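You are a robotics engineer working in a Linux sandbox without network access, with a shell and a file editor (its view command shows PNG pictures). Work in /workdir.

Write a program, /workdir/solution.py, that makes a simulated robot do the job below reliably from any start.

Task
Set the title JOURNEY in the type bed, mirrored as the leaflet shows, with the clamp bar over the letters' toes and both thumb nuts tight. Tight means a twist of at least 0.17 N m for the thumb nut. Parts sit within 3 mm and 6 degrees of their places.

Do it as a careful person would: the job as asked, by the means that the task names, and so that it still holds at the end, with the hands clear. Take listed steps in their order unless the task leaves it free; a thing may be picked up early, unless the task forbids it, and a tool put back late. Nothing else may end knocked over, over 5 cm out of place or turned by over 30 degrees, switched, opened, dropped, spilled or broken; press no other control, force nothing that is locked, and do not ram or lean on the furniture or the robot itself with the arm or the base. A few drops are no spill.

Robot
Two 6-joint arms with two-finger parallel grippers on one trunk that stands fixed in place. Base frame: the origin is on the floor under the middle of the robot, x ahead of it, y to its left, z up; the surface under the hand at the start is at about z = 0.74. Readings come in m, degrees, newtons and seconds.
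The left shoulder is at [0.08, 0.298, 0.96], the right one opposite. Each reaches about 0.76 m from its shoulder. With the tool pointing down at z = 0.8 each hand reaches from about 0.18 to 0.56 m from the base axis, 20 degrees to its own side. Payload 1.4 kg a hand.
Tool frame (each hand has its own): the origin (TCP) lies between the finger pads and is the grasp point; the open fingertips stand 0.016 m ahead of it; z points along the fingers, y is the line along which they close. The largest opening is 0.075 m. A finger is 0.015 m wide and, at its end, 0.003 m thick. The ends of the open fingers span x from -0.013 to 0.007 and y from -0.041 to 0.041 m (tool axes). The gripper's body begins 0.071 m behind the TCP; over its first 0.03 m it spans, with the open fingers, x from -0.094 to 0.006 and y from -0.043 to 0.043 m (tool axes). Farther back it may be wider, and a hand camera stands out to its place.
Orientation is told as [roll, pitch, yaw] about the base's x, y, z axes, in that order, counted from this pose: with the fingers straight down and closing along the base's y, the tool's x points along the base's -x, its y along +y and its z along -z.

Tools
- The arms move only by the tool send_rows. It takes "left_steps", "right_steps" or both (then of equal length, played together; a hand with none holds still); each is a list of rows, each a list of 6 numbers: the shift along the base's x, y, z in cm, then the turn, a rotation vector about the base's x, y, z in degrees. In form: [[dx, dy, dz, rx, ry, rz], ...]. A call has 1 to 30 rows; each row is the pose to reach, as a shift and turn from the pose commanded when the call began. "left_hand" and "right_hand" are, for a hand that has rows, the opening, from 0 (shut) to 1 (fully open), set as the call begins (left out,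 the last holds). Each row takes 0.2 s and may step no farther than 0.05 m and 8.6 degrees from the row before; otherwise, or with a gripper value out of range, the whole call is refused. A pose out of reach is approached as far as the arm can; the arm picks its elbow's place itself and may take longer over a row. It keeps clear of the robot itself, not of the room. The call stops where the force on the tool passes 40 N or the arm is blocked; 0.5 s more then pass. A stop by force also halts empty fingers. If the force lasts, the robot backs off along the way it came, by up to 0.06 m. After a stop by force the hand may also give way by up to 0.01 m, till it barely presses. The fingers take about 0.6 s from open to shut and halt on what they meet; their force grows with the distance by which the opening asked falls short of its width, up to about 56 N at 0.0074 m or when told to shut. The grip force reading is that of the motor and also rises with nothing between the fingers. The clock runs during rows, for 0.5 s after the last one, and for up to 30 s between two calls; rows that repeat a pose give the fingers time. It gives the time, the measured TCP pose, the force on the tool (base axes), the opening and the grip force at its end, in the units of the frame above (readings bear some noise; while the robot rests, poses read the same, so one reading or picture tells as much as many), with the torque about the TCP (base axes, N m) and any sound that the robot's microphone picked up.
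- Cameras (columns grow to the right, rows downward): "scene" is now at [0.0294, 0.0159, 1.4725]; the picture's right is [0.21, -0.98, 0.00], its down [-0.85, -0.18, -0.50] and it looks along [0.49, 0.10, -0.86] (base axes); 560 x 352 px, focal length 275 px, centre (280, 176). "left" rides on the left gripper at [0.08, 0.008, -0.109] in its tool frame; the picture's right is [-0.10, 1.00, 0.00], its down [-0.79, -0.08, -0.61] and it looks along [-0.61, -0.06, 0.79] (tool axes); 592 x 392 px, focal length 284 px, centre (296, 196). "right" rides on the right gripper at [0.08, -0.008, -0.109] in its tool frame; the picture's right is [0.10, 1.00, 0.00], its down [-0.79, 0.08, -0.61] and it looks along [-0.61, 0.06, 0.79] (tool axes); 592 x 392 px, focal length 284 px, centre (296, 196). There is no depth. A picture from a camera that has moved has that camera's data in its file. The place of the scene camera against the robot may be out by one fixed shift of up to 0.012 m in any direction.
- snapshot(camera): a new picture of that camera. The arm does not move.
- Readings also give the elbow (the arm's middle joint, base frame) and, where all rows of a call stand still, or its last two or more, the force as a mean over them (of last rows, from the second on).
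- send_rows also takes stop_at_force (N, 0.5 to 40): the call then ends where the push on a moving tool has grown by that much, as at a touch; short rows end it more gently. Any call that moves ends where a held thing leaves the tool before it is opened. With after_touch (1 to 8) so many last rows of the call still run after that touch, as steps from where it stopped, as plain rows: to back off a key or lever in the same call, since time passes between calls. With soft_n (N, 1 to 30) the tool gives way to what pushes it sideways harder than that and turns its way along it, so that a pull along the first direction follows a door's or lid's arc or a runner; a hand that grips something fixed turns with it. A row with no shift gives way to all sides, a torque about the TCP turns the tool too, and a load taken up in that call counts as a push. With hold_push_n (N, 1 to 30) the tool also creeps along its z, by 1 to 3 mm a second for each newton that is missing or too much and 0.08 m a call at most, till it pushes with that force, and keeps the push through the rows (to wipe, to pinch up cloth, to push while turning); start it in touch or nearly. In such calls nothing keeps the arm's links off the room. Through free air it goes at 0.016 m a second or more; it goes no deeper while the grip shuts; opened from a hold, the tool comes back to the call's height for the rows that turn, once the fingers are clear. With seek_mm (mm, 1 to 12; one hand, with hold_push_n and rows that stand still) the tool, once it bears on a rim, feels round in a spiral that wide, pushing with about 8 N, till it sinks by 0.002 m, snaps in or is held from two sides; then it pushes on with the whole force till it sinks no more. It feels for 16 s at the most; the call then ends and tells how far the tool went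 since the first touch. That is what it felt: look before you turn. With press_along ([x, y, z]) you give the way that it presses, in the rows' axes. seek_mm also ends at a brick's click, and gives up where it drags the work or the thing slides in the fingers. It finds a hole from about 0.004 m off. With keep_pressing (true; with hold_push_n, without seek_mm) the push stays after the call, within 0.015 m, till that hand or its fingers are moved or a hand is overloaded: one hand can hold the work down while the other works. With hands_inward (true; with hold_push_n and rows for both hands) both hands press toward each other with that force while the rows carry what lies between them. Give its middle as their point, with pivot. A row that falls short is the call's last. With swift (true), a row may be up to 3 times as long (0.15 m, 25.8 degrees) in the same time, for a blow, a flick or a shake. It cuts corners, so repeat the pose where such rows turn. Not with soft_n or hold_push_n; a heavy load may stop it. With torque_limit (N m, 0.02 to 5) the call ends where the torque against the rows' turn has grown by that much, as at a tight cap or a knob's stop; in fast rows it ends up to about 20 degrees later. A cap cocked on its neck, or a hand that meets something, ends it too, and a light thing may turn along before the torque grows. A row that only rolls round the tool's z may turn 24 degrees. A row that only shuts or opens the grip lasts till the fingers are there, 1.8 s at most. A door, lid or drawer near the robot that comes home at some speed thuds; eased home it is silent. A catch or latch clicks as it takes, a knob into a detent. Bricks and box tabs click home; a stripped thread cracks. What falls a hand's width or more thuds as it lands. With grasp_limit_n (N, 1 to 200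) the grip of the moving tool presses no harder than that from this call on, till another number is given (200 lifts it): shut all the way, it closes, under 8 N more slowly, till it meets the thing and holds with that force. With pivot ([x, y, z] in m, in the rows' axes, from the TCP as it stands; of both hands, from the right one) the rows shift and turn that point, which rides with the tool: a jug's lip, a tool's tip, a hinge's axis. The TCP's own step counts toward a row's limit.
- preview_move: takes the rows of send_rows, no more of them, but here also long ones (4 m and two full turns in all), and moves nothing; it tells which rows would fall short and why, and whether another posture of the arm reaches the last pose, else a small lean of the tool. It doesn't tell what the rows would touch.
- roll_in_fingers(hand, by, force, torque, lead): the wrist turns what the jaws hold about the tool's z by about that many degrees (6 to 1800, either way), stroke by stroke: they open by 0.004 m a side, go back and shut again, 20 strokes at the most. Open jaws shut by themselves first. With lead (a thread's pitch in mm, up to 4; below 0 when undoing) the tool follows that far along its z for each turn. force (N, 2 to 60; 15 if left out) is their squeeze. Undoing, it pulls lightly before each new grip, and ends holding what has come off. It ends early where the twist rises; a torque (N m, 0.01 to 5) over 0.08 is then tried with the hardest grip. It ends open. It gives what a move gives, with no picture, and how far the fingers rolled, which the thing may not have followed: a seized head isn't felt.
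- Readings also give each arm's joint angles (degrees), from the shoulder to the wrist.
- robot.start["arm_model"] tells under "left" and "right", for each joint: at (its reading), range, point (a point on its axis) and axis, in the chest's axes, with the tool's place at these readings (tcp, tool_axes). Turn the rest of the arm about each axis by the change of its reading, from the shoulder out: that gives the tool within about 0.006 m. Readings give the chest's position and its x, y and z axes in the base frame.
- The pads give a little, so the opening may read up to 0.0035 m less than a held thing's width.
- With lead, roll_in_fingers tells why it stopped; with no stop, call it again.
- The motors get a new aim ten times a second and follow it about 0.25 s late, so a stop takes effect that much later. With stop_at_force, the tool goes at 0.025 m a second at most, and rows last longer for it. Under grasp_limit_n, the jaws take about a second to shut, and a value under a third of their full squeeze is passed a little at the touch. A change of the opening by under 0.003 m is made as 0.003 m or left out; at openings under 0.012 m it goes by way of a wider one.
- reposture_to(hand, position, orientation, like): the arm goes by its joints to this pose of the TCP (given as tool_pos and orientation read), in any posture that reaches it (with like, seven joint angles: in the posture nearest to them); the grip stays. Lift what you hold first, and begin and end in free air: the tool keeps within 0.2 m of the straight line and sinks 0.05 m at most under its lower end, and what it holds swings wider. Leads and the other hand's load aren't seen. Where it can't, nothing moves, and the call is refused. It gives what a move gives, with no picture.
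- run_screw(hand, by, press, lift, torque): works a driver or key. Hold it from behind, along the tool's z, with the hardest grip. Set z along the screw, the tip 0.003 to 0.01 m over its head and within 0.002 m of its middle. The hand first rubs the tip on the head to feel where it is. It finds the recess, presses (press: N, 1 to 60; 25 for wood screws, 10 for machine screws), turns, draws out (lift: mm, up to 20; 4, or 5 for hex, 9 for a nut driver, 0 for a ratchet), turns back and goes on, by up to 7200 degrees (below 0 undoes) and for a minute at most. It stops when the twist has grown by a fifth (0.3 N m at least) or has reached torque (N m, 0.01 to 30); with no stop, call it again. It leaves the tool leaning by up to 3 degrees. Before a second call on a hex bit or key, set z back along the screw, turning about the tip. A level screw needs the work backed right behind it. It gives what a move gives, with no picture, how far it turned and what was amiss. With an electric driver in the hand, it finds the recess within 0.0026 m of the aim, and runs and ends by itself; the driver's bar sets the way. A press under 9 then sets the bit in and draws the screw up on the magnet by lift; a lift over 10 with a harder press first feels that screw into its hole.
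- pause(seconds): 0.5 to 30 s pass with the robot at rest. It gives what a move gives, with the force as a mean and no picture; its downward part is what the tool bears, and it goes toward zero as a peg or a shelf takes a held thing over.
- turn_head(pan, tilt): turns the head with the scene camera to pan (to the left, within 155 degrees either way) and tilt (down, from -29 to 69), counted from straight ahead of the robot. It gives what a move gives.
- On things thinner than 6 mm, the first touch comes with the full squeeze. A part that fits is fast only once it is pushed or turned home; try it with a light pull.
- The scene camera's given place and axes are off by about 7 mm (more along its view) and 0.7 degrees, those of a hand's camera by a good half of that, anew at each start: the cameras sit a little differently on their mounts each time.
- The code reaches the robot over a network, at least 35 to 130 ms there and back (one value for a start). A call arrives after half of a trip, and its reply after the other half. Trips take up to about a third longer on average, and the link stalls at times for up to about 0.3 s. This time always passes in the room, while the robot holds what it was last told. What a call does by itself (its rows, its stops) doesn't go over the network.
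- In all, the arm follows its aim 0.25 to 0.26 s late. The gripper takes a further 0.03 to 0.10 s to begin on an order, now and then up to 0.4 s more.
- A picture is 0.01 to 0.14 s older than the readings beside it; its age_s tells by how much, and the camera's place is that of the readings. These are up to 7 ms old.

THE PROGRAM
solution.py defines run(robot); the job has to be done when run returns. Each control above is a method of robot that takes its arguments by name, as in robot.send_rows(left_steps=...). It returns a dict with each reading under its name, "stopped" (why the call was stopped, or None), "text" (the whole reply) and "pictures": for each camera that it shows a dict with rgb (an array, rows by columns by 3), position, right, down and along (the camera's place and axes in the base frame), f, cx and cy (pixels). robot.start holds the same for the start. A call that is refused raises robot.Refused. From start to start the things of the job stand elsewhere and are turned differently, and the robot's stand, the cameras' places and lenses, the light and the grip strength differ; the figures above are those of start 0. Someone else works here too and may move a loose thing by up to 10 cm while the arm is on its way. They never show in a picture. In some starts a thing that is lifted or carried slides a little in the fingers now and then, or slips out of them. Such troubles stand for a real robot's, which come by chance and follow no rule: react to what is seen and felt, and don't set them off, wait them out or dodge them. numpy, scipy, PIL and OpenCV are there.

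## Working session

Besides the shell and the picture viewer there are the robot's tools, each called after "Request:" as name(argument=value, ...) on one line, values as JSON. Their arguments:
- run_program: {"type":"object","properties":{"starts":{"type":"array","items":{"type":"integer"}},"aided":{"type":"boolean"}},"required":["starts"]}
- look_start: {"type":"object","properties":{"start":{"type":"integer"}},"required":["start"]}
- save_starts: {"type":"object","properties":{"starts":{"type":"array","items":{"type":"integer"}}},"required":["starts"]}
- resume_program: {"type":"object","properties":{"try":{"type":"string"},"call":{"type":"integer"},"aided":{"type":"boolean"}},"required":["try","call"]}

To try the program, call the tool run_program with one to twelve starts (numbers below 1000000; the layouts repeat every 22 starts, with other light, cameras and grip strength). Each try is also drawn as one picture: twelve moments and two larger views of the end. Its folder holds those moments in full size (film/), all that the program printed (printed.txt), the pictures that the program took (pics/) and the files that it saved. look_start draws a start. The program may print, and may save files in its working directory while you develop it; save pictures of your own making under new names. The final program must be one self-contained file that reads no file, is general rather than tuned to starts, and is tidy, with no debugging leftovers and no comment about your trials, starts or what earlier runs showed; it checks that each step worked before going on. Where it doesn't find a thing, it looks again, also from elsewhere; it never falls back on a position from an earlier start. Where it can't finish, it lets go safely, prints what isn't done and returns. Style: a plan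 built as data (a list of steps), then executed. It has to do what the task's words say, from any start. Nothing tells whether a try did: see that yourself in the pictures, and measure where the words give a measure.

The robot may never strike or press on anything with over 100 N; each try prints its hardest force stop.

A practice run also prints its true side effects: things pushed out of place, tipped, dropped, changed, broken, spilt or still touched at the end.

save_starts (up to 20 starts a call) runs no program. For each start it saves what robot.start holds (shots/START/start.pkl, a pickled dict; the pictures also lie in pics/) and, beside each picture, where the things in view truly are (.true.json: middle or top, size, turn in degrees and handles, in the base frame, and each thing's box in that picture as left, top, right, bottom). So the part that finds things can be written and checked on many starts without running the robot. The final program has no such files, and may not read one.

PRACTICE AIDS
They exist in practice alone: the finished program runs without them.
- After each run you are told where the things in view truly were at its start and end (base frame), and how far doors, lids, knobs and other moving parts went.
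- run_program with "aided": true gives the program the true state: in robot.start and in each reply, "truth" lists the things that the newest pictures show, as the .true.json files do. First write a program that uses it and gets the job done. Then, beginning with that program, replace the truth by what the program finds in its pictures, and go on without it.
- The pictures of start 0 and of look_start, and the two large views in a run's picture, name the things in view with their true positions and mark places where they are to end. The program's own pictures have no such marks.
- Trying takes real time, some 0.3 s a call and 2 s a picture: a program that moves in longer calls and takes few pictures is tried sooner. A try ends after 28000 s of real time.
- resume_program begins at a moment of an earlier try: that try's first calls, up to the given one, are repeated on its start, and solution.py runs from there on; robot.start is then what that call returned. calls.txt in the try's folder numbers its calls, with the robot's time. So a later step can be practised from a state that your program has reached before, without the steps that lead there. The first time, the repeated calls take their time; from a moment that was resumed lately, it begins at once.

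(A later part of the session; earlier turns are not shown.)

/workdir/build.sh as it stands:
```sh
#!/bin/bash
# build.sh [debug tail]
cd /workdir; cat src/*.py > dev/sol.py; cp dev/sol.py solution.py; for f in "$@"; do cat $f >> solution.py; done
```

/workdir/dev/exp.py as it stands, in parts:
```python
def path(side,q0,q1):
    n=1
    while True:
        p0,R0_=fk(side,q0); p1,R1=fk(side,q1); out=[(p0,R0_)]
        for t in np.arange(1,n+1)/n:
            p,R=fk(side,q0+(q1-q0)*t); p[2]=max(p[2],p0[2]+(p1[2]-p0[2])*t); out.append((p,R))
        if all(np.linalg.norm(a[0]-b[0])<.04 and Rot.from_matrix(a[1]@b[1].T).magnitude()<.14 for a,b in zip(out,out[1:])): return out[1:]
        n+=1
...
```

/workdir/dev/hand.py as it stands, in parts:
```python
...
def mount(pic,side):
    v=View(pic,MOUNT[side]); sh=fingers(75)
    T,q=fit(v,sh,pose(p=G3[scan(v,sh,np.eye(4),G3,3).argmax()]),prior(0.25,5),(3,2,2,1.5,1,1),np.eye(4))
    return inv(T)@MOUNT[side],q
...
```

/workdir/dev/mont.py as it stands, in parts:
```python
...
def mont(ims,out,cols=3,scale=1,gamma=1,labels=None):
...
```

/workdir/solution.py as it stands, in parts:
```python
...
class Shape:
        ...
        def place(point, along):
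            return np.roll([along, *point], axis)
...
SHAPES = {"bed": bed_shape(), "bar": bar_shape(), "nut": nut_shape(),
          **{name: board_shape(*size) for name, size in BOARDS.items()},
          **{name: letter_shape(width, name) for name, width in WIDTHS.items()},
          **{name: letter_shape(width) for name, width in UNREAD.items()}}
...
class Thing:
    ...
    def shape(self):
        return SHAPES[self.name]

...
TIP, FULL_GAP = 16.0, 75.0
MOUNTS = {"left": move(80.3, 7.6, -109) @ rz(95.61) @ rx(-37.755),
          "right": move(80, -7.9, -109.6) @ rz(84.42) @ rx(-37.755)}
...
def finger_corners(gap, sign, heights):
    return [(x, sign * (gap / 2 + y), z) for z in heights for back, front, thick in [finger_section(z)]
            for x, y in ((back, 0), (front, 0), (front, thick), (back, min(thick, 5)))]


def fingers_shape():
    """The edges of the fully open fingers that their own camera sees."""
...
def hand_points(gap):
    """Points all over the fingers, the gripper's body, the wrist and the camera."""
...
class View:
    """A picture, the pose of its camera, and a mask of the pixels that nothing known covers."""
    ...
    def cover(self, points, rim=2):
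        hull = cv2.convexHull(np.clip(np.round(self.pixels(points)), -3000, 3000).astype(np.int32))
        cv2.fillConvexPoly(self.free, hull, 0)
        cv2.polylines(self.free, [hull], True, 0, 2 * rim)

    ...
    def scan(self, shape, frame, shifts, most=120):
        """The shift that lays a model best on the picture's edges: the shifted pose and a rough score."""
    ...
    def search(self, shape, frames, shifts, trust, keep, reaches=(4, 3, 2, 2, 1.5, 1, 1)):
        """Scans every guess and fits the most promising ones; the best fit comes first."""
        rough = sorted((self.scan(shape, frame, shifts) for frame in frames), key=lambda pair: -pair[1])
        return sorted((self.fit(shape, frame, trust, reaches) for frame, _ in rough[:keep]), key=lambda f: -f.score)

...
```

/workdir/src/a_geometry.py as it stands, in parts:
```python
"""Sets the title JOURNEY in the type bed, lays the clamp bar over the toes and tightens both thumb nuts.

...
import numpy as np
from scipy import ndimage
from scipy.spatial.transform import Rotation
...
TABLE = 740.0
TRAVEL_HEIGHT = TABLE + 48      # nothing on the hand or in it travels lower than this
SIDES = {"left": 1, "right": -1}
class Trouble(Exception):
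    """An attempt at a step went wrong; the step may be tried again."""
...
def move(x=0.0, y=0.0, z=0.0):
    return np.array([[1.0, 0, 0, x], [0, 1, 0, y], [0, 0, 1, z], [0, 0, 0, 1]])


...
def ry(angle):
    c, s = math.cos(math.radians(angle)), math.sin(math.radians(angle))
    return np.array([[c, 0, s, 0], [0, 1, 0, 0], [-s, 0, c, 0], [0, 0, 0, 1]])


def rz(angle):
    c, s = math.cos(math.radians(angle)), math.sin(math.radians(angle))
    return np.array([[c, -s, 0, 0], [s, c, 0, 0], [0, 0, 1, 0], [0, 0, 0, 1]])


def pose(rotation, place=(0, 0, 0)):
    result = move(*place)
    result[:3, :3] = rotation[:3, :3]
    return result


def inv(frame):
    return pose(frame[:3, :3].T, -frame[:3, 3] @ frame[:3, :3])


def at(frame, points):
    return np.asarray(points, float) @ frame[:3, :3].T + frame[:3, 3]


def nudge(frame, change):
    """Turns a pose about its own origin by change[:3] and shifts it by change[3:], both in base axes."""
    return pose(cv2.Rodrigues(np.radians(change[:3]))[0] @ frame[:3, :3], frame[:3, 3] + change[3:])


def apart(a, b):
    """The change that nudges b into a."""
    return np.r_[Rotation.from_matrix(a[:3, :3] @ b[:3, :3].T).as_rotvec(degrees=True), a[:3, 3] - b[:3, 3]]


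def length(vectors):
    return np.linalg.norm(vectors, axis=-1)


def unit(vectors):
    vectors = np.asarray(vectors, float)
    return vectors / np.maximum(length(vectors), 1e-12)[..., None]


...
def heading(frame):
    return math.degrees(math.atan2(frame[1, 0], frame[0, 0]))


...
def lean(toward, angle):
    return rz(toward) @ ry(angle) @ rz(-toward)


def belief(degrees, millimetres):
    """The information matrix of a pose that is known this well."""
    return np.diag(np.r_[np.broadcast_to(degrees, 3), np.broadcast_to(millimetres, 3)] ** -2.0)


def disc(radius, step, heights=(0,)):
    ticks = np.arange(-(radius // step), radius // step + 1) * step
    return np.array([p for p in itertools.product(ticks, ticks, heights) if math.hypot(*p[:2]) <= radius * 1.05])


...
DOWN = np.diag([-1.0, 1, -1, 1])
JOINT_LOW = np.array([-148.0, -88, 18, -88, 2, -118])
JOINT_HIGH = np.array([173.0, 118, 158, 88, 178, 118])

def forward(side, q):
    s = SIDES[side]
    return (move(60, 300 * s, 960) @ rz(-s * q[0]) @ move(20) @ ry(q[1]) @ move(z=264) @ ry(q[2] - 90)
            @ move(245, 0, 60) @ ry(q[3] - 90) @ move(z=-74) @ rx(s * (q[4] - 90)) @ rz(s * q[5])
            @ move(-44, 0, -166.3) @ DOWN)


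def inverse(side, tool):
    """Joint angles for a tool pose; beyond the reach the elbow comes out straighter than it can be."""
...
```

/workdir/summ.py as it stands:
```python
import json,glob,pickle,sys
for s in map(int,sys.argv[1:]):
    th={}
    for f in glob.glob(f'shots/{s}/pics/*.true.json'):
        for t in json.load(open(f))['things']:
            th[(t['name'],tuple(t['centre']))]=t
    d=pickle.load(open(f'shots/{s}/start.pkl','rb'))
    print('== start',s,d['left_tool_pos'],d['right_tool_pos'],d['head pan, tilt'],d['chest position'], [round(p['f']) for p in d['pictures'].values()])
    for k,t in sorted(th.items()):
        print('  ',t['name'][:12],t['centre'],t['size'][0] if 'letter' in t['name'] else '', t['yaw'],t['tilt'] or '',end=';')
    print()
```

```bash
cd /workdir && python3 summ.py $(seq 0 21) | sed 's/wood letter/L/g; s/spare letter/Sp/g; s/thumb nut/nut/g; s/  */ /g; s/0\.\([0-9][0-9][0-9]\)/\1/g'
```

```text
== start 0 [3413, 272, 1.0063] [0.27, -0357, 9598] [11.9, 59.8] [-0002, 0002, 0.96] [275, 284, 284]
 clamp bar [0.44, -123, 763] 2.0 ; clamp board [465, -232, 744] -90.0 ; letter board [0.5, 0.29, 744] 0.19 -90.0 ; Sp [433, 0.23, 0.76] 024 -96.0 ; Sp [497, 0.35, 0.76] 018 -87.0 ; nut [472, -205, 757] 157.0 ; nut [525, -168, 757] 100.0 ; type bed [434, 0.05, 758] -65.0 ; L [305, 268, 752] 022 107.0 ; L [341, 376, 752] 022 146.0 ; L [388, 272, 756] 016 68.0 22; L [511, 282, 0.76] 0.02 -59.0 ; L [0.55, 334, 0.76] 018 -140.0 ; L [556, 197, 0.76] 0.02 49.0 ; L [589, 0.26, 0.76] 024 14.0 ;
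== start 1 [2942, 4125, 9653] [2838, -1761, 9968] [-22.1, 64.5] [-0001, -0001, 0.96] [225, 284, 284]
 clamp bar [486, -496, 763] -175.0 ; clamp board [474, -386, 744] -89.0 ; letter board [492, 146, 744] 0.19 -91.0 ; Sp [425, 087, 0.76] 024 -97.0 ; Sp [0.49, 206, 0.76] 018 -88.0 ; nut [494, -244, 752] -5.0 90; nut [537, -429, 757] -115.0 ; type bed [429, -084, 758] 170.0 ; L [242, 117, 752] 022 -36.0 ; L [434, 0.13, 0.76] 022 -75.0 ; L [477, 068, 0.76] 024 59.0 ; L [489, 146, 0.76] 016 -93.0 ; L [544, 099, 0.76] 018 -135.0 ; L [0.56, 177, 0.76] 0.02 -9.0 ; L [589, 042, 757] 0.02 -139.0 24;
== start 2 [2591, 4677, 9845] [3028, -1405, 9606] [-6.5, 51.9] [-0.0, 0.0, 0.96] [248, 284, 284]
 clamp bar [541, -368, 763] 10.0 4; clamp board [463, -283, 744] -86.0 ; letter board [0.5, 0.24, 744] 0.19 -90.0 ; Sp [433, 0.18, 0.76] 024 -96.0 ; Sp [497, 0.3, 0.76] 018 -87.0 ; nut [381, -286, 752] 85.0 90; nut [513, -226, 757] -94.0 ; type bed [441, -011, 758] 86.0 ; L [341, 219, 752] 016 -50.0 ; L [402, 315, 0.76] 022 -100.0 ; L [471, 243, 0.76] 022 -46.0 ; L [494, 184, 0.76] 0.02 172.0 ; L [585, 181, 0.76] 0.02 111.0 ; L [0.59, 246, 0.76] 018 -145.0 ; L [597, 131, 755] 024 95.0 23;
== start 3 [3012, 1429, 9896] [3029, -1388, 9605] [-11.3, 63.0] [0002, -0.0, 9601] [218, 284, 284]
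 clamp bar [542, -253, 755] 123.0 ; clamp board [474, -367, 744] -74.0 ; letter board [0.5, 0.14, 744] 0.19 -90.0 ; Sp [433, 0.08, 0.76] 024 -96.0 ; Sp [497, 0.2, 0.76] 018 -87.0 ; nut [379, -331, 752] 114.0 90; nut [0.43, -377, 757] 169.0 ; type bed [395, -048, 758] -177.0 ; L [274, 167, 752] 022 -133.0 ; L [0.34, 162, 752] 022 113.0 ; L [491, 064, 0.76] 024 152.0 ; L [497, 0.14, 0.76] 016 -92.0 ; L [509, 258, 0.75] 0.02 -76.0 90; L [584, 132, 0.76] 018 -109.0 ; L [608, 176, 757] 0.02 65.0 22;
== start 4 [2211, 5057, 9599] [2714, -0342, 9591] [-5.2, 53.3] [0002, 0003, 9599] [245, 284, 284]
 clamp bar [459, -148, 763] 144.0 ; clamp board [469, -209, 744] -96.0 ; letter board [0.5, 0.34, 744] 0.19 -90.0 ; Sp [433, 0.28, 0.76] 024 -96.0 ; Sp [497, 0.4, 0.76] 018 -87.0 ; nut [405, -304, 757] -4.0 ; nut [461, -301, 757] -38.0 ; type bed [452, 089, 758] -79.0 ; L [284, 0.35, 752] 022 148.0 ; L [338, 339, 752] 022 -134.0 ; L [0.45, 422, 0.76] 016 -10.0 ; L [476, 315, 0.76] 0.02 -163.0 ; L [541, 427, 0.76] 0.02 157.0 ; L [584, 333, 0.76] 018 -64.0 ; L [595, 232, 756] 024 -105.0 20;
== start 5 [2563, 4706, 9598] [3208, -0935, 9603] [2.0, 52.4] [0.0, -0.0, 9598] [232, 284, 284]
 clamp bar [496, -192, 763] 14.0 ; clamp board [457, -285, 744] -89.0 ; letter board [0.5, 0.24, 744] 0.19 -90.0 ; Sp [433, 0.18, 0.76] 024 -96.0 ; Sp [497, 0.3, 0.76] 018 -87.0 ; nut [0.41, -299, 757] -152.0 ; nut [446, -383, 757] -93.0 ; type bed [477, -013, 758] 103.0 ; L [387, 331, 756] 022 37.0 17; L [402, 0.27, 0.76] 022 -86.0 ; L [479, 227, 0.76] 016 -86.0 ; L [0.48, 159, 0.76] 024 -174.0 ; L [561, 0.18, 0.76] 0.02 -88.0 ; L [606, 358, 0.75] 0.02 -114.0 90; L [611, 193, 756] 018 119.0 19;
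== start 6 [2936, 5605, 9608] [3171, -1055, 9603] [7.8, 56.3] [0001, -0.0, 9601] [230, 284, 284]
 clamp bar [508, -0.24, 763] -92.0 ; clamp board [475, -239, 744] -92.0 ; letter board [0.5, 0.29, 744] 0.19 -90.0 ; Sp [433, 0.23, 0.76] 024 -96.0 ; Sp [497, 0.35, 0.76] 018 -87.0 ; nut [432, -353, 757] 151.0 ; nut [433, -216, 757] -45.0 ; title leafle [703, -077, 873] -93.0 ; type bed [396, 027, 758] -85.0 ; L [0.29, 292, 752] 016 -145.0 ; L [0.4, 411, 751] 022 -38.0 90; L [427, 347, 0.76] 022 168.0 ; L [0.44, 0.18, 756] 018 32.0 16; L [536, 409, 0.75] 0.02 -90.0 90; L [542, 245, 0.76] 024 171.0 ; L [617, 178, 0.75] 0.02 153.0 90;
== start 7 [2672, 4523, 9931] [3052, -1321, 9603] [-3.9, 56.3] [-0002, -0.0, 9602] [281, 284, 284]
 clamp bar [558, -235, 763] -74.0 ; clamp board [521, -298, 744] -77.0 ; Sp [483, 0.13, 0.76] 024 -96.0 ; Sp [547, 0.25, 0.76] 018 -87.0 ; nut [442, -305, 749] -99.0 ; nut [461, -395, 749] 3.0 ; type bed [0.54, 009, 758] 172.0 ; L [399, 169, 752] 022 136.0 ; L [461, 236, 0.76] 022 -166.0 ; L [0.54, 0.08, 0.75] 0.02 86.0 90; L [547, 0.19, 0.76] 016 -92.0 ; L [641, 193, 0.76] 024 122.0 ; L [641, 261, 0.76] 0.02 85.0 ; L [642, 129, 0.76] 018 -140.0 ;
== start 8 [2525, 4746, 9959] [3194, -0978, 9607] [5.3, 57.2] [-0001, -0001, 9599] [213, 284, 284]
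 clamp bar [534, -262, 761] -78.0 11; clamp board [458, -293, 744] -88.0 ; letter board [0.5, 0.24, 744] 0.19 -90.0 ; Sp [433, 0.18, 0.76] 024 -96.0 ; Sp [497, 0.3, 0.76] 018 -87.0 ; nut [412, -413, 757] 76.0 ; nut [464, -364, 757] -132.0 ; title leafle [728, -127, 873] -93.0 ; type bed [475, -008, 758] 22.0 ; L [306, 254, 752] 016 127.0 ; L [394, 343, 756] 022 42.0 22; L [497, 245, 0.76] 022 -119.0 ; L [503, 0.18, 0.76] 024 94.0 ; L [549, 0.32, 0.76] 0.02 2.0 ; L [571, 221, 0.76] 018 163.0 ; L [596, 276, 0.76] 0.02 -7.0 ;
== start 9 [2747, 4479, 9587] [3405, -1976, 9603] [-1.0, 61.4] [-0001, -0001, 9598] [215, 284, 284]
 clamp bar [552, -354, 763] -96.0 ; clamp board [519, -0.35, 744] -96.0 ; letter board [0.55, 0.19, 744] 0.19 -90.0 ; Sp [483, 0.13, 0.76] 024 -96.0 ; Sp [547, 0.25, 0.76] 018 -87.0 ; nut [443, -279, 752] 87.0 90; nut [472, -452, 757] -179.0 ; type bed [478, -069, 758] 142.0 ; L [374, 207, 752] 022 105.0 ; L [485, 231, 0.76] 016 -145.0 ; L [502, 314, 751] 022 72.0 90; L [543, 151, 0.76] 018 10.0 ; L [572, 308, 0.75] 0.02 105.0 90; L [609, 085, 757] 024 -178.0 24; L [663, 0.21, 756] 0.02 -112.0 23;
== start 10 [3264, 2245, 9604] [3243, -0788, 9599] [0.4, 58.5] [0.0, -0.0, 9602] [250, 284, 284]
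 clamp bar [558, -229, 763] -86.0 ; clamp board [526, -232, 744] -86.0 ; letter board [0.55, 0.29, 744] 0.19 -90.0 ; Sp [483, 0.23, 0.76] 024 -96.0 ; Sp [547, 0.35, 0.76] 018 -87.0 ; nut [482, -313, 757] -133.0 ; nut [506, -128, 757] -105.0 ; type bed [484, 065, 758] 167.0 ; L [333, 314, 752] 022 85.0 ; L [427, 394, 752] 016 -100.0 ; L [441, 279, 757] 022 -97.0 22; L [596, 335, 0.76] 024 -147.0 ; L [638, 194, 0.76] 0.02 47.0 ; L [643, 0.27, 0.76] 018 83.0 ; L [661, 339, 756] 0.02 39.0 19;
== start 11 [2682, 4542, 1.022] [252, -1027, 1.017] [-1.7, 57.1] [0001, -0.0, 9601] [268, 284, 284]
 clamp bar [0.57, -218, 763] 14.0 ; clamp board [506, -305, 744] -91.0 ; Sp [483, 0.13, 0.76] 024 -96.0 ; Sp [547, 0.25, 0.76] 018 -87.0 ; nut [426, -313, 752] 85.0 90; nut [508, -463, 749] 89.0 ; type bed [463, -051, 758] 144.0 ; L [0.36, 0.19, 752] 016 76.0 ; L [0.46, 0.24, 0.76] 022 -50.0 ; L [542, 194, 0.76] 022 72.0 ; L [551, 068, 0.75] 0.02 -41.0 90; L [618, 104, 0.76] 024 108.0 ; L [646, 155, 0.76] 018 -72.0 ; L [0.66, 256, 756] 0.02 -150.0 22;
== start 12 [2577, 4692, 9597] [314, -1097, 9625] [10.0, 65.2] [-0001, -0001, 9602] [222, 284, 284]
 clamp bar [411, -325, 763] 49.0 ; clamp board [465, -282, 744] -90.0 ; letter board [0.5, 0.24, 744] 0.19 -90.0 ; Sp [433, 0.18, 0.76] 024 -96.0 ; Sp [497, 0.3, 0.76] 018 -87.0 ; nut [0.39, -179, 751] 112.0 49; type bed [461, 032, 758] 168.0 ; L [237, 321, 752] 022 -139.0 ; L [374, 249, 748] 016 -173.0 90; L [423, 327, 0.76] 022 119.0 ; L [509, 236, 0.76] 0.02 83.0 ; L [561, 0.18, 0.76] 0.02 -88.0 ; L [567, 147, 0.76] 018 95.0 ; L [615, 142, 755] 024 3.0 22;
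== start 13 [259, 4665, 9872] [3078, -1274, 9604] [-13.1, 62.6] [0002, 0001, 9598] [278, 284, 284]
 clamp bar [471, -258, 763] 176.0 ; clamp board [475, -329, 744] -59.0 ; letter board [0.5, 0.19, 744] 0.19 -90.0 ; Sp [433, 0.13, 0.76] 024 -96.0 ; Sp [497, 0.25, 0.76] 018 -87.0 ; nut [0.4, -368, 752] 116.0 90; nut [471, -345, 757] -17.0 ; type bed [418, -042, 758] 38.0 ; L [251, 194, 752] 016 12.0 ; L [363, 183, 752] 022 13.0 ; L [451, 312, 751] 022 -79.0 90; L [506, 314, 0.75] 0.02 -66.0 90; L [513, 112, 0.76] 024 -162.0 ; L [585, 251, 0.76] 0.02 -128.0 ; L [598, 157, 0.76] 018 14.0 ;
== start 14 [2904, 4211, 9586] [2275, -5026, 1.0056] [-5.7, 63.4] [0.0, 0.0, 0.96] [271, 284, 284]
 clamp bar [501, -462, 763] -101.0 ; clamp board [467, -402, 744] -91.0 ; letter board [0.5, 0.14, 744] 0.19 -90.0 ; Sp [433, 0.08, 0.76] 024 -96.0 ; Sp [497, 0.2, 0.76] 018 -87.0 ; nut [408, -487, 757] 23.0 ; nut [447, -0.31, 757] 169.0 ; type bed [421, -123, 758] 85.0 ; L [274, 134, 752] 022 148.0 ; L [312, 246, 752] 022 -121.0 ; L [362, 142, 752] 016 5.0 ; L [445, 032, 756] 024 -8.0 18; L [531, 022, 0.75] 0.02 -88.0 90; L [0.58, 205, 0.76] 0.02 -26.0 ; L [585, 094, 0.76] 018 -30.0 ;
== start 15 [2658, 457, 9592] [3049, -1342, 9603] [-6.6, 59.9] [-0.0, -0001, 9601] [280, 284, 284]
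 clamp bar [507, -361, 763] -85.0 ; clamp board [475, -364, 744] -85.0 ; letter board [0.5, 0.19, 744] 0.19 -90.0 ; Sp [433, 0.13, 0.76] 024 -96.0 ; Sp [497, 0.25, 0.76] 018 -87.0 ; nut [374, -402, 749] 114.0 180; nut [458, -364, 757] 0.0 ; type bed [496, -023, 758] -171.0 ; L [332, 215, 752] 022 -124.0 ; L [422, 274, 0.76] 022 -86.0 ; L [434, 193, 0.76] 016 125.0 ; L [551, 149, 0.76] 0.02 7.0 ; L [557, 281, 0.76] 018 -101.0 ; L [559, 083, 756] 024 15.0 18; L [622, 0.24, 0.75] 0.02 -167.0 90;
== start 16 [2738, 4491, 9593] [3417, -1969, 9602] [0.3, 58.6] [-0001, 0001, 9599] [224, 284, 284]
 clamp bar [458, -301, 763] -1.0 ; clamp board [501, -339, 744] -79.0 ; letter board [0.55, 0.19, 744] 0.19 -90.0 ; Sp [483, 0.13, 0.76] 024 -96.0 ; Sp [547, 0.25, 0.76] 018 -87.0 ; nut [449, -401, 757] -67.0 ; type bed [443, -0.06, 758] -162.0 ; L [347, 231, 752] 022 -142.0 ; L [494, 302, 748] 016 117.0 90; L [519, 207, 0.76] 022 -61.0 ; L [539, 143, 0.76] 0.02 17.0 ; L [592, 133, 0.76] 0.02 178.0 ; L [636, 063, 752] 024 -102.0 90; L [661, 212, 756] 018 91.0 21;
== start 17 [2573, 5877, 9597] [2687, -0481, 0.96] [10.2, 57.5] [-0001, -0.0, 0.96] [261, 284, 284]
 clamp bar [492, -087, 763] 176.0 ; clamp board [0.51, -164, 744] -97.0 ; letter board [0.55, 0.34, 744] 0.19 -90.0 ; Sp [483, 0.28, 0.76] 024 -96.0 ; Sp [547, 0.4, 0.76] 018 -87.0 ; nut [435, -0.16, 751] -160.0 50; nut [476, -229, 757] 62.0 ; type bed [443, 127, 758] 176.0 ; L [349, 338, 752] 022 -167.0 ; L [399, 341, 752] 016 -174.0 ; L [428, 441, 751] 022 160.0 90; L [531, 305, 0.76] 024 -79.0 ; L [586, 0.22, 0.75] 0.02 57.0 90; L [588, 341, 0.76] 0.02 170.0 ; L [0.64, 461, 749] 018 -59.0 90;
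== start 18 [2743, 4488, 9601] [341, -1946, 0.96] [-24.5, 59.3] [-0.0, -0001, 9599] [237, 284, 284]
 clamp bar [531, -0.35, 763] -119.0 7; clamp board [462, -0.38, 744] -91.0 ; letter board [0.5, 0.14, 744] 0.19 -90.0 ; Sp [433, 0.08, 0.76] 024 -96.0 ; Sp [497, 0.2, 0.76] 018 -87.0 ; nut [388, -274, 0.75] -171.0 7; nut [459, -518, 752] 4.0 90; title leafle [749, -057, 873] -86.0 ; type bed [409, -094, 758] 84.0 ; L [364, 0.23, 752] 022 -60.0 ; L [388, 095, 752] 0.02 0.0 ; L [0.46, 0.15, 0.76] 016 -17.0 ; L [467, 244, 757] 022 -161.0 20; L [523, 245, 756] 018 45.0 20; L [575, 051, 0.76] 024 -42.0 ; L [575, 233, 0.76] 0.02 146.0 ;
== start 19 [2872, 4282, 1.0245] [2959, -1534, 1.0161] [-20.2, 65.4] [-0001, -0.0, 9599] [264, 284, 284]
 clamp bar [442, -0.41, 763] -3.0 ; clamp board [455, -388, 744] -97.0 ; letter board [0.5, 0.14, 744] 0.19 -90.0 ; Sp [433, 0.08, 0.76] 024 -96.0 ; Sp [497, 0.2, 0.76] 018 -87.0 ; nut [393, -0.52, 752] 171.0 90; nut [457, -0.29, 757] -98.0 ; type bed [438, -096, 758] -154.0 ; L [326, 217, 752] 016 -11.0 ; L [329, 169, 752] 022 -83.0 ; L [412, 123, 0.76] 022 93.0 ; L [526, 253, 0.75] 0.02 -59.0 90; L [547, 172, 0.76] 024 -45.0 ; L [565, 049, 0.76] 0.02 -112.0 ; L [624, 162, 749] 018 -163.0 90;
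== start 20 [2534, 4778, 9608] [3181, -0972, 9604] [-4.6, 57.5] [0.0, 0001, 9601] [235, 284, 284]
 clamp bar [519, -269, 763] 88.0 ; clamp board [473, -0.29, 744] -91.0 ; letter board [0.5, 0.24, 744] 0.19 -90.0 ; Sp [433, 0.18, 0.76] 024 -96.0 ; Sp [497, 0.3, 0.76] 018 -87.0 ; nut [425, -265, 757] -80.0 ; nut [468, -422, 751] -69.0 53; type bed [454, -021, 758] -2.0 ; L [0.3, 305, 752] 022 64.0 ; L [415, 319, 0.76] 022 87.0 ; L [449, 228, 0.76] 016 -115.0 ; L [538, 251, 0.76] 0.02 -11.0 ; L [0.54, 369, 749] 018 -52.0 90; L [571, 172, 0.76] 0.02 -86.0 ; L [626, 239, 752] 024 -31.0 90;
== start 21 [2441, 4848, 1.0019] [3134, -1117, 0.96] [-10.2, 59.0] [-0001, -0001, 9598] [242, 284, 284]
 clamp bar [431, -339, 763] -163.0 ; clamp board [464, -0.24, 744] -80.0 ; letter board [0.5, 0.29, 744] 0.19 -90.0 ; Sp [433, 0.23, 0.76] 024 -96.0 ; Sp [497, 0.35, 0.76] 018 -87.0 ; nut [394, -0.14, 757] 47.0 ; nut [0.51, -199, 757] -67.0 ; type bed [478, 0.03, 758] -59.0 ; L [298, 349, 752] 016 -113.0 ; L [372, 306, 751] 022 179.0 90; L [449, 345, 0.76] 022 166.0 ; L [491, 262, 0.76] 024 -93.0 ; L [561, 349, 0.76] 0.02 -83.0 ; L [566, 175, 749] 018 -50.0 90; L [0.61, 336, 757] 0.02 -133.0 20;
```

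```bash
cd /workdir && cat > /tmp/m1.py <<'E'
import sys,pickle; sys.path.insert(0,'dev')
from mont import *
L=pickle.load(open('runs/005_start0/log.pkl','rb'))
print(len(L),[ (i,l[0]) for i,l in enumerate(L)][::3])
mont([L[i][2]['rgb'] for i in (22,27,42,47,52,58)],'/tmp/a.png',cols=2,labels=(22,27,42,47,52,58))
E
python3 /tmp/m1.py
```

```text
68 [(0, 'leaf'), (3, 'leaf'), (6, 'leaf'), (9, 'bed'), (12, 'bed'), (15, 'bed'), (18, 'bed'), (21, 'bar'), (24, 'bar'), (27, 'bar'), (30, 'bar'), (33, 'bar'), (36, 'bed'), (39, 'bed'), (42, 'let'), (45, 'let'), (48, 'let'), (51, 'let'), (54, 'let'), (57, 'let'), (60, 'let'), (63, 'let'), (66, 'fing')]
```

View /tmp/a.png

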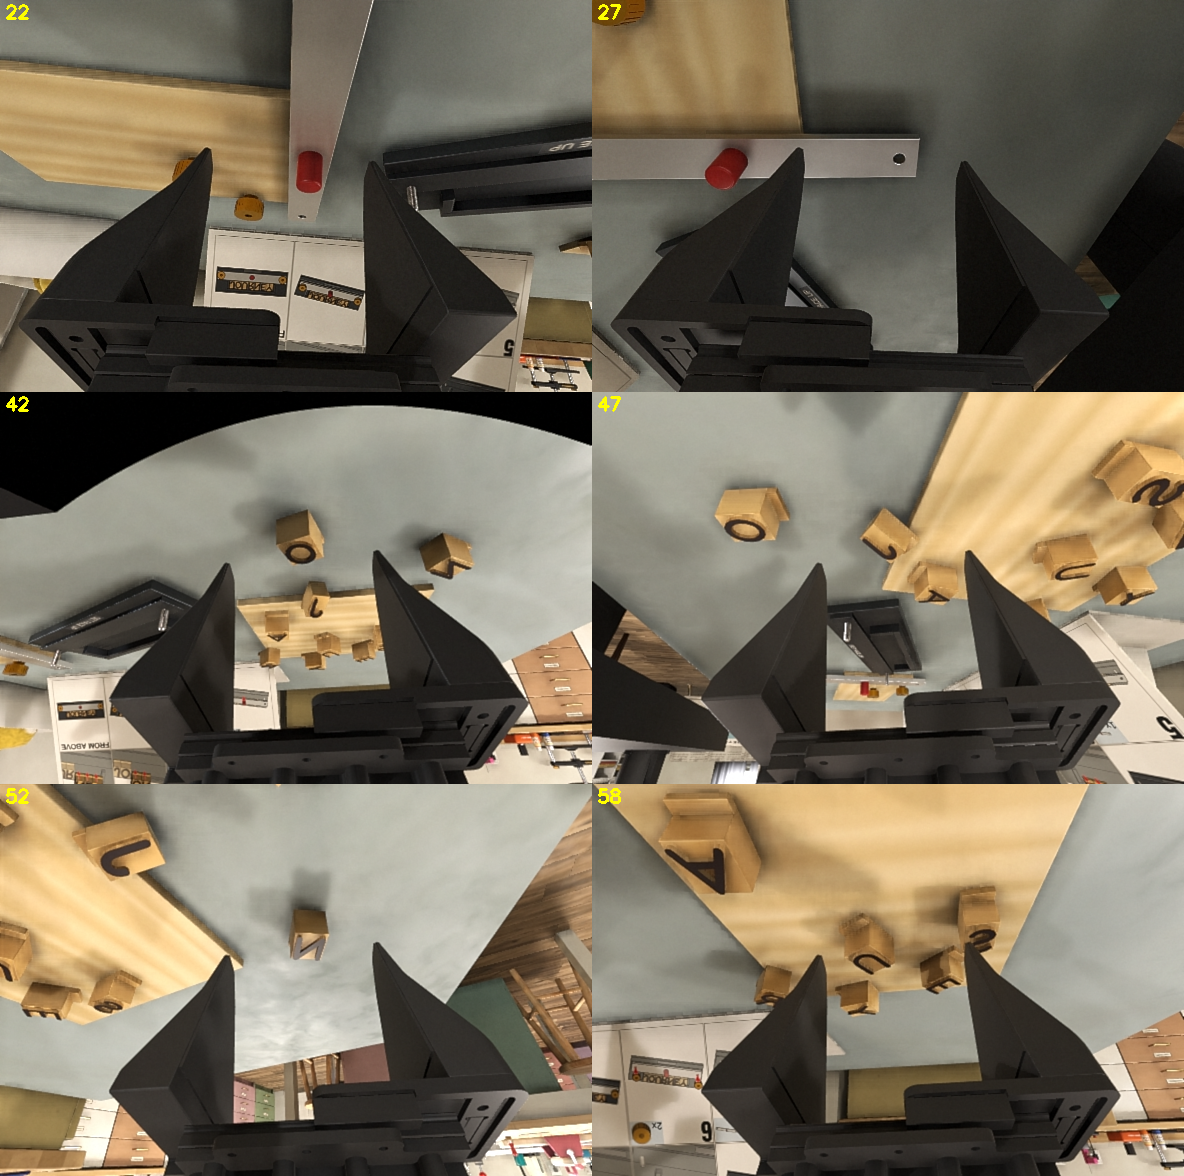

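```bash
cd /workdir && sed -i 's/^TRAVEL_HEIGHT = TABLE + 48 /TRAVEL_HEIGHT = TABLE + 58 /' src/a_geometry.py && python3 - <<'E'
import re
p='/workdir/src/a_geometry.py'
s=open(p).read()
s=s.replace('''def length(vectors):''','''def between(a, b, step):
    """Poses along the straight way from a to b, each no more than a row's turn and this step from the last."""
    change = apart(b, a)
    count = max(1, math.ceil(max(length(change[:3]) / 8, length(change[3:]) / step)))
    return [nudge(a, change * (i + 1) / count) for i in range(count)]


def length(vectors):''')
s=s.replace('''JOINT_LOW = np.array([-148.0, -88, 18, -88, 2, -118])
JOINT_HIGH = np.array([173.0, 118, 158, 88, 178, 118])''','''JOINT_LOW = np.array([-145.0, -85, 28, -86, 5, -116])       # a little inside the joints' ranges
JOINT_HIGH = np.array([170.0, 115, 152, 86, 175, 116])''')
open(p,'w').write(s)
E
cat > src/d_arm.py <<'E'
# ---------------------------------------------------------------- an arm

BODY_FRONT = 205.0      # a hand that stays ahead of this x cannot meet the robot's body
DITHER = np.array([0.4, 0.7, -0.7, 0.7, 0.6, 0.6])
GAZE = np.array([-math.sin(math.radians(20)), 0, math.cos(math.radians(20))])   # a ray well clear of the fingers


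class Arm:
    """Takes and gives true poses; read and aim are what the motors read and were last told."""

    def __init__(self, robot, side):
        self.robot, self.side = robot, side
        self.zero = np.zeros(6)
        self.mount, self.mounts = MOUNTS[side], []
        self.load = None
        self.take(robot.start)
        self.aim = self.read

    def take(self, reply):
        turn = Rotation.from_euler("xyz", reply[f"{self.side}_orientation"], degrees=True).as_matrix()
        self.read = pose(turn, 1000 * np.array(reply[f"{self.side}_tool_pos"])) @ DOWN
        self.gap = 1000 * reply[f"{self.side}_finger_gap"]
        self.reply = reply

    def true(self, read):
        return forward(self.side, inverse(self.side, read) + self.zero)

    def told(self, tool):
        return forward(self.side, inverse(self.side, tool) - self.zero)

    @property
    def tool(self):
        return self.true(self.read)

    def slack(self, tool):
        """By how many degrees the tightest joint is inside its range at this pose."""
        joints = inverse(self.side, tool) - self.zero
        return min((joints - JOINT_LOW).min(), (JOINT_HIGH - joints).min())

    def outward(self, place):
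        return math.degrees(math.atan2(place[1] - 300 * SIDES[self.side], place[0] - 60))

    def rows(self, aims):
        return {f"{self.side}_steps": [[*change[3:] / 10, *change[:3]]
                                       for change in (apart(aim, self.aim) for aim in aims)]}

    def send(self, aims, gap=None, give=15, **options):
        """Plays the aims as rows; the hand may end as far as give from the last one."""
        if gap is not None:
            options[f"{self.side}_hand"] = min(1.0, gap / FULL_GAP)
        while aims:
            count = 30 if all(length(apart(aim, self.aim)[:3]) < 90 for aim in aims[:30]) else 15
            part, aims = aims[:count], aims[count:]
            self.take(self.robot.send_rows(**self.rows(part), **options))
            self.aim = part[-1]
            miss = apart(self.read, self.aim)
            if self.reply["stopped"] or length(miss[3:]) > give + 10 * bool(aims) or length(miss[:3]) > give:
                self.aim = self.read
                raise Trouble(f"the {self.side} arm was held up ({self.reply['stopped'] or 'it fell short'})")

    def follow(self, tools, step=40, **options):
        aims = [self.aim]
        for tool in tools:
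            aims += between(aims[-1], self.told(tool), step)
        self.send(aims[1:] + aims[-1:], **options)

    def raised(self, tool, front=-np.inf):
        """The same pose, moved up and ahead as far as the hand and its load need to travel."""
        points = hand_points(FULL_GAP)
        if self.load:
            points = np.r_[points, at(self.load.pose, self.load.shape.corners)]
        return move(*np.maximum((front, -np.inf, TRAVEL_HEIGHT) - at(tool, points).min(0), 0)) @ tool

    def travel(self, goal, **options):
        """Goes by the joints, over everything on the table and clear of the robot's body."""
        ends = [self.raised(tool) for tool in (self.true(self.aim), goal)]
        joints = [inverse(self.side, tool) for tool in ends]
        fronts = [min(BODY_FRONT, at(tool, hand_points(FULL_GAP))[:, 0].min()) for tool in ends]
        trial = [forward(self.side, q) for q in np.linspace(*joints, 9)]
        steps = np.array([apart(a, b) for a, b in zip(trial, trial[1:])])
        count = 2 + int(8 * max(length(steps[:, :3]).max() / 7.5, length(steps[:, 3:]).max() / 37))
        way = [self.raised(forward(self.side, q), front)
               for q, front in zip(np.linspace(*joints, count), np.linspace(*fronts, count))]
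        self.follow(way + [goal], **options)

    def settle(self, goal, within=0.8):
        """In free air: shakes the joints' friction out with a fading dither, so that the hand rests on its aim."""
        for _ in range(3):
            joints = inverse(self.side, goal) - self.zero
            shakes = [forward(self.side, joints + DITHER * (-1) ** i * max(0, 1 - i / 10)) for i in range(12)]
            self.send(between(self.aim, self.told(goal), 20)[:-1] + shakes, give=25)
            if length(apart(self.read, self.aim)[3:]) < within:
                return
            self.aim = self.read

    def view(self):
        """A picture from the hand's camera, with the gripper masked out."""
        tool = self.tool
        view = View(self.robot.snapshot(camera=self.side)["pictures"][self.side], tool @ self.mount)
        for sign, heights in itertools.product((-1, 1), ((TIP, -12), (-12, -57))):
            view.cover(at(tool, finger_corners(self.gap, sign, heights)))
        view.cover(at(tool, list(itertools.product((-90, 7), (-62, 62), (-58, -72)))))
        return view

    def place_camera(self, picture):
        """Learns from the fully open fingers in a picture where the camera sits on the hand."""
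        view, fingers = View(picture, MOUNTS[self.side]), fingers_shape()
        guess, _ = view.scan(fingers, move(), disc(12, 1.5, np.arange(-16.5, 17, 1.5)), 60)
        fit = view.fit(fingers, guess, belief(0.25, 5), expected=move())
        if fit.score > 0.7:
            self.mounts.append(apart(fit.pose, move()))
            self.mount = inv(nudge(move(), np.median(self.mounts, 0))) @ MOUNTS[self.side]

    def viewpoints(self, target, distance):
        """Poses in reach from which the camera has the target at this distance, above the fingers."""
        back = move(*-self.mount[:3, 3] - distance * GAZE)
        tools = [move(*target) @ lean(self.outward(target), -away) @ rz(turn) @ DOWN @ ry(nod) @ back
                 for away in (0, 15, 30, -15) for nod in (0, 20) for turn in range(0, 360, 20)]
        return [tool for tool in tools if self.slack(tool) > 5
                and (at(tool, hand_points(FULL_GAP)).min(0) > (BODY_FRONT, -np.inf, TRAVEL_HEIGHT)).all()]

    def park(self):
        sign = SIDES[self.side]
        spot = move(220, 530 * sign, 950) @ rz(50 * sign) @ DOWN
        if length(apart(self.read, spot)[3:]) > 60:
            self.travel(self.true(spot))

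E
cat > src/e_calibration.py <<'E'
# ---------------------------------------------------------------- learning the arms' errors from the type bed

ZERO_SPREAD = np.array([1.3, 0.8, 1.0, 1.8, 1.8, 2.2])
BED_SEEN = 0.62


def sight_bed(view, tool, bed, radius, flips):
    """Finds the bed in a picture from a hand that may be tilted by some degrees against its readings."""
    wrist = move(*at(tool, (0, 0, -150)))
    leans = [move()] + [wrist @ lean(toward, 4) @ inv(wrist) for toward in range(0, 360, 60)]
    guesses = [error @ bed @ rz(flip + turn) for error in leans for flip in flips for turn in (-4, 0, 4)]
    return view.search(SHAPES["bed"], guesses, disc(radius, 3, range(-12, 13, 6)), belief(3, 15), 4 * len(flips))[0]


class Sighting:
    """The bed's pose against a hand's camera, with the joints' readings at that moment."""

    def __init__(self, arm, view, fit):
        self.arm, self.joints, self.seen = arm, inverse(arm.side, arm.read), inv(view.camera) @ fit.pose
        lever = np.eye(6)
        lever[3:, :3] = np.radians(np.cross(np.eye(3), fit.pose[:3, 3] - view.eye)).T
        spread = np.linalg.inv(fit.information) + lever @ np.linalg.inv(belief(0.25, 1)) @ lever.T
        self.weight = np.linalg.inv(np.linalg.cholesky(spread))

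    def misfit(self, zero, bed):
        return self.weight @ apart(forward(self.arm.side, self.joints + zero) @ self.arm.mount @ self.seen, bed)


def reconcile(arms, sightings, rough):
    """Sets the joint zeros that make all sightings agree; gives the bed's pose and each sighting's misfit."""
    def bed_at(values):
        return move(*values[:2]) @ rough @ rz(values[2])

    def misfits(values):
        zeros = dict(zip(arms, values[3:].reshape(-1, 6)))
        return np.concatenate([sighting.misfit(zeros[sighting.arm], bed_at(values)) for sighting in sightings]
                              + [zero / ZERO_SPREAD for zero in zeros.values()] + [values[:3] / (15, 15, 3)])

    best = optimize.least_squares(misfits, np.zeros(3 + 6 * len(arms)), loss="soft_l1", f_scale=2, max_nfev=20)
    for arm, zero in zip(arms, best.x[3:].reshape(-1, 6)):
        arm.zero = zero
    return bed_at(best.x), length(best.fun[:6 * len(sightings)].reshape(-1, 6))

E
sed -i 's/^from scipy import ndimage/from scipy import ndimage, optimize/' src/a_geometry.py
cat > dev/dbg.py <<'E'

import pickle
def lean_pic(p): return {k:v for k,v in p.items()}
def truth_things(robot):
    t=robot.start.get('truth'); return t
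E
cat > /tmp/collect.py <<'E'

import pickle,time
def run(robot):
    t0=time.process_time()
    arms=[Arm(robot,s) for s in SIDES]
    log=dict(cal=[],survey=[])
    for a in arms: a.place_camera(robot.start['pictures'][a.side]); a.park()
    robot.turn_head(pan=0,tilt=54)
    r=robot.snapshot(camera='scene'); log['scene']=r['pictures']['scene']; tr=r['truth']; log['truth']=tr
    th=tr['things'] if isinstance(tr,dict) else tr
    if isinstance(th,dict): th=th['scene']
    b=[t for t in th if t['name']=='type bed'][0]
    rng=np.random.default_rng(int(b['yaw'])%360)
    rough=move(b['centre'][0]*1000+rng.normal()*8,b['centre'][1]*1000+rng.normal()*8,TABLE)@rz(b['yaw']+rng.normal()+180*rng.integers(2))
    bed=rough; S=[]
    try:
      for a in arms:
        used=[]
        for k in range(6):
            c=[t for d in (220,260) for t in a.viewpoints(at(bed,(0,0,10)),d) if at(t,hand_points(FULL_GAP))[:,0].max()<600]
            Q=np.array([inverse(a.side,t) for t in c])
            if used: sc=np.min([length((Q-u)*(1,1,1,1,1,.4)) for u in used],0)
            else: sc=np.array([abs(t[:3,1]@bed[:3,0]) for t in c])+np.array([-t[2,2] for t in c])
            i=sc.argmax(); used.append(Q[i])
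            a.travel(c[i]); v=a.view(); 
            f=sight_bed(v,a.tool,bed,45 if not any(s.arm is a for s in S) else 24,(0,) if S else (0,180))
            log['cal'].append((a.side,a.read,v.picture,f.score,inv(v.camera)@f.pose,f.information,v.camera))
            if f.score>BED_SEEN:
                S.append(Sighting(a,v,f))
                if len(S)==1 and f.pose[:3,0]@rough[:3,0]<0: rough=rough@rz(180)
                a.place_camera(v.picture)
                bed,m=reconcile(arms,S,rough)
            print(a.side[0],len(c),round(f.score,2),end='; ')
        a.park()
      print('\nmisfit',m.round(1),'bed',bed[:2,3].round(1),round(heading(bed),1),b['centre'],b['yaw'],[a.zero.round(1) for a in arms])
      log['bed']=bed; log['zero']=[a.zero for a in arms]; log['mount']=[a.mount for a in arms]; log['mounts']=[a.mounts for a in arms]
      for a in arms:
        pts=[np.r_[np.array(t['centre'][:2])*1000,TABLE+15] for t in th if (('letter' in t['name']) if a.side=='left' else ('nut' in t['name'] or 'bar' in t['name']))]
        for rep,(d,n) in enumerate(((240,2),(190,1))):
          need=np.full(len(pts),n); P=np.array(pts); eyes=[]
          while need.max()>0 and len(eyes)<7:
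            tg=P[need.argmax()]
            c=[t for off in disc(40,40) for t in a.viewpoints(tg+off,d) if at(t,hand_points(FULL_GAP))[:,0].max()<640]
            if not c: need[need.argmax()]=0; continue
            def seen(t):
                cam=t@a.mount; l=at(inv(cam),P); u=l[:,:2]/l[:,2:]*284
                return (abs(u[:,0])<220)&(u[:,1]>-165)&(u[:,1]<-55)&(length(l)<d*1.3)
            def score(t):
                e=(t@a.mount)[:3,3]; steep=unit(e-P)[:,2]
                return (seen(t)*(need>0)*steep**2).sum()+2*seen(t)[need.argmax()]-sum(max(0,1-length(e-x)/100) for x in eyes)
            t=max(c,key=score); i=need.argmax(); s=seen(t); s[i]=True; need=need-s; eyes.append((t@a.mount)[:3,3])
            a.travel(t); v=a.view(); log['survey'].append((a.side,a.read,v.picture,v.camera,np.packbits(v.free),d))
        a.park()
    except Trouble as e: print('TROUBLE',e)
    for k in ('cal','survey'):
        for e in log[k]: e[2]['rgb']=cv2.imencode('.png',np.asarray(e[2]['rgb']))[1]
    pickle.dump(log,open('log.pkl','wb')); print(len(log['survey']),'cpu',round(time.process_time()-t0))
E
./build.sh /tmp/collect.py; python3 -c "
import pickle
r=pickle.load(open('runs/010_start23/log.pkl','rb'))[0]; print(r.keys()); t=r.get('truth'); print(type(t), str(t)[:300])
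import solution"
```

```text
dict_keys(['stopped', 'text', 'taken', 'pictures'])
<class 'NoneType'> None
```

```bash
cd /workdir && python3 -c "
import pickle,glob
for f in glob.glob('runs/00[5-9]*/log.pkl')[:9]:
    L=pickle.load(open(f,'rb')); print(f,type(L),len(L))
L,fr=pickle.load(open('runs/008_start4/log.pkl','rb'))
print([type(x) for x in L[0]], L[0][-1].keys() if hasattr(L[0][-1],'keys') else '')
"; grep -rn "truth" /tmp/*.py | head -12
```

```text
runs/007_start9/log.pkl <class 'list'> 14
runs/008_start5/log.pkl <class 'tuple'> 2
runs/009_start15/log.pkl <class 'dict'> 48
runs/007_start7/log.pkl <class 'list'> 14
runs/009_start4/log.pkl <class 'dict'> 48
runs/008_start15/log.pkl <class 'tuple'> 2
runs/005_start0/log.pkl <class 'list'> 68
runs/008_start4/log.pkl <class 'tuple'> 2
runs/007_start29/log.pkl <class 'list'> 14
[<class 'str'>, <class 'NoneType'>, <class 'dict'>, <class 'dict'>, <class 'list'>] 
/tmp/collect.py:9:    r=robot.snapshot(camera='scene'); log['scene']=r['pictures']['scene']; tr=r['truth']; log['truth']=tr
```

```bash
cd /workdir && python3 -c "
import pickle,glob
L,fr=pickle.load(open('runs/008_start4/log.pkl','rb'))
print(str(L[0][-1])[:900]); print(L[0][3].keys())
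"
```

```text
[{'name': 'type bed', 'centre': [0.452, 0.089, 0.758], 'size': [0.234, 0.084, 0.036], 'yaw': -79.0, 'tilt': 0, 'foot_top_z': [0.74, 0.776]}, {'name': 'wood letter', 'centre': [0.45, 0.422, 0.76], 'size': [0.016, 0.032, 0.023], 'yaw': -10.0, 'tilt': 0, 'foot_top_z': [0.748, 0.771]}, {'name': 'wood letter', 'centre': [0.284, 0.35, 0.752], 'size': [0.022, 0.032, 0.023], 'yaw': 148.0, 'tilt': 0, 'foot_top_z': [0.74, 0.763]}, {'name': 'wood letter', 'centre': [0.541, 0.427, 0.76], 'size': [0.02, 0.032, 0.023], 'yaw': 157.0, 'tilt': 0, 'foot_top_z': [0.748, 0.771]}, {'name': 'wood letter', 'centre': [0.476, 0.315, 0.76], 'size': [0.02, 0.032, 0.023], 'yaw': -163.0, 'tilt': 0, 'foot_top_z': [0.748, 0.771]}, {'name': 'wood letter', 'centre': [0.338, 0.339, 0.752], 'size': [0.022, 0.032, 0.023], 'yaw': -134.0, 'tilt': 0, 'foot_top_z': [0.74, 0.763]}, {'name': 'wood letter', 'centre': [0.584, 0.33
dict_keys(['stopped', 'text', 'time_s', 'left_tool_pos', 'left_orientation', 'left_contact_force', 'left_torque', 'left_finger_gap', 'left_gripper_force', 'left_joint angles', 'left_elbow', 'right_tool_pos', 'right_orientation', 'right_contact_force', 'right_torque', 'right_finger_gap', 'right_gripper_force', 'right_joint angles', 'right_elbow', 'chest position', 'chest axes', 'head pan, tilt'])
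```

Request:
run_program(starts=[44,51], aided=true)

```text
start 44: the program ran to its end; ended at 174 s after 82 calls; force stops 0; side effects: none; picture: runs/011_start44/film.png
truly, at the start (base frame, m): type bed middle [0.434, 0.05, 0.758], turned -65.0 degrees; wood letter middle [0.388, 0.272, 0.756], turned 68.0 degrees; wood letter middle [0.305, 0.268, 0.752], turned 107.0 degrees; wood letter middle [0.511, 0.282, 0.76], turned -59.0 degrees; wood letter middle [0.556, 0.197, 0.76], turned 49.0 degrees; wood letter middle [0.341, 0.376, 0.752], turned 146.0 degrees; wood letter middle [0.55, 0.334, 0.76], turned -140.0 degrees; wood letter middle [0.589, 0.26, 0.76], turned 14.0 degrees; clamp bar middle [0.44, -0.123, 0.763], turned 2.0 degrees; thumb nut middle [0.525, -0.168, 0.757], turned 100.0 degrees; clamp board middle [0.465, -0.232, 0.744], turned -90.0 degrees; spare letter middle [0.497, 0.35, 0.76], turned -87.0 degrees; spare letter middle [0.433, 0.23, 0.76], turned -96.0 degrees; letter board middle [0.5, 0.29, 0.744], turned -90.0 degrees
truly, at the end (base frame, m): type bed middle [0.434, 0.05, 0.758], turned -65.0 degrees; wood letter middle [0.388, 0.272, 0.756], turned 68.0 degrees; wood letter middle [0.305, 0.268, 0.752], turned 107.0 degrees; wood letter middle [0.511, 0.282, 0.76], turned -59.0 degrees; wood letter middle [0.556, 0.197, 0.76], turned 49.0 degrees; wood letter middle [0.341, 0.376, 0.752], turned 146.0 degrees; wood letter middle [0.55, 0.334, 0.76], turned -140.0 degrees; wood letter middle [0.589, 0.26, 0.76], turned 14.0 degrees; clamp bar middle [0.44, -0.123, 0.763], turned 2.0 degrees; thumb nut middle [0.525, -0.168, 0.757], turned 100.0 degrees; thumb nut middle [0.472, -0.205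, 0.757], turned 157.0 degrees; spare letter middle [0.497, 0.35, 0.76], turned -87.0 degrees; spare letter middle [0.433, 0.23, 0.76], turned -96.0 degrees; letter board middle [0.5, 0.29, 0.744], turned -90.0 degrees; clamp board middle [0.465, -0.232, 0.744], turned -90.0 degrees; den door knob middle [0.248, -0.941, 0.935], turned to -0.0 degrees (shut 0.0, open 50.0)
truly, parts that move: den door knob turns from 0 (shut) to 50 (open) degrees: -0 at the start, -0 to -0 on the way, -0 at the end
l 115 0.76; l 116 0.79; l 116 0.76; l 116 0.76; l 117 0.78; l 117 0.73; r 80 0.73; r 82 0.77; r 82 0.69; r 82 0.74; r 82 0.69; r 82 0.7; 
misfit [2.7 4.5 1.3 1.4 2.3 1.  2.2 3.6 3.1 2.6 2.7 3.5] bed [422.7  49.6] -65.6 [0.434, 0.05, 0.758] -65.0 [array([-0.2,  0.1,  0.5,  1.6, -1.1, -1.8]), array([-0.8,  0.7,  0.8,  2.9, -0.2,  1.1])]
14 cpu 7

start 51: the program ran to its end; ended at 174 s after 84 calls; force stops 0; side effects: none; picture: runs/011_start51/film.png
truly, at the start (base frame, m): type bed middle [0.54, 0.009, 0.758], turned 172.0 degrees; wood letter middle [0.547, 0.19, 0.76], turned -92.0 degrees; wood letter middle [0.461, 0.236, 0.76], turned -166.0 degrees; wood letter middle [0.641, 0.261, 0.76], turned 85.0 degrees; wood letter middle [0.54, 0.08, 0.75], turned 86.0 degrees; wood letter middle [0.399, 0.169, 0.752], turned 136.0 degrees; wood letter middle [0.642, 0.129, 0.76], turned -140.0 degrees; wood letter middle [0.641, 0.193, 0.76], turned 122.0 degrees; clamp bar middle [0.558, -0.235, 0.763], turned -74.0 degrees; thumb nut middle [0.442, -0.305, 0.749], turned -99.0 degrees; thumb nut middle [0.461, -0.395, 0.749], turned 3.0 degrees; clamp board middle [0.521, -0.298, 0.744], turned -77.0 degrees; spare letter middle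 [0.483, 0.13, 0.76], turned -96.0 degrees; spare letter middle [0.547, 0.25, 0.76], turned -87.0 degrees; letter board middle [0.55, 0.19, 0.744], turned -90.0 degrees
truly, at the end (base frame, m): type bed middle [0.54, 0.009, 0.758], turned 172.0 degrees; wood letter middle [0.547, 0.19, 0.76], turned -92.0 degrees; wood letter middle [0.461, 0.236, 0.76], turned -166.0 degrees; wood letter middle [0.641, 0.261, 0.76], turned 85.0 degrees; wood letter middle [0.54, 0.08, 0.75], turned 86.0 degrees; wood letter middle [0.399, 0.169, 0.752], turned 136.0 degrees; wood letter middle [0.642, 0.129, 0.76], turned -140.0 degrees; wood letter middle [0.641, 0.193, 0.76], turned 122.0 degrees; clamp bar middle [0.558, -0.235, 0.763], turned -74.0 degrees; thumb nut middle [0.442, -0.305, 0.749], turned -99.0 degrees; thumb nut middle [0.461, -0.395, 0.749], turned 3.0 degrees; clamp board middle [0.521, -0.298, 0.744], turned -77.0 degrees
l 51 0.75; l 55 0.75; l 56 0.78; l 54 0.76; l 52 0.73; l 52 0.71; r 50 0.72; r 41 0.7; r 42 0.66; r 42 0.71; r 42 0.71; r 42 0.72; 
misfit [5.1 4.3 5.1 0.9 1.9 7.6 1.3 2.3 3.1 4.  1.2 4. ] bed [541.5  17.9] 172.7 [0.54, 0.009, 0.758] 172.0 [array([-0.6,  0.3, -0.2,  1.4,  1.8, -0.9]), array([ 0.2, -0.2,  0.5, -1.4, -1.5,  0.4])]
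13 cpu 7
```

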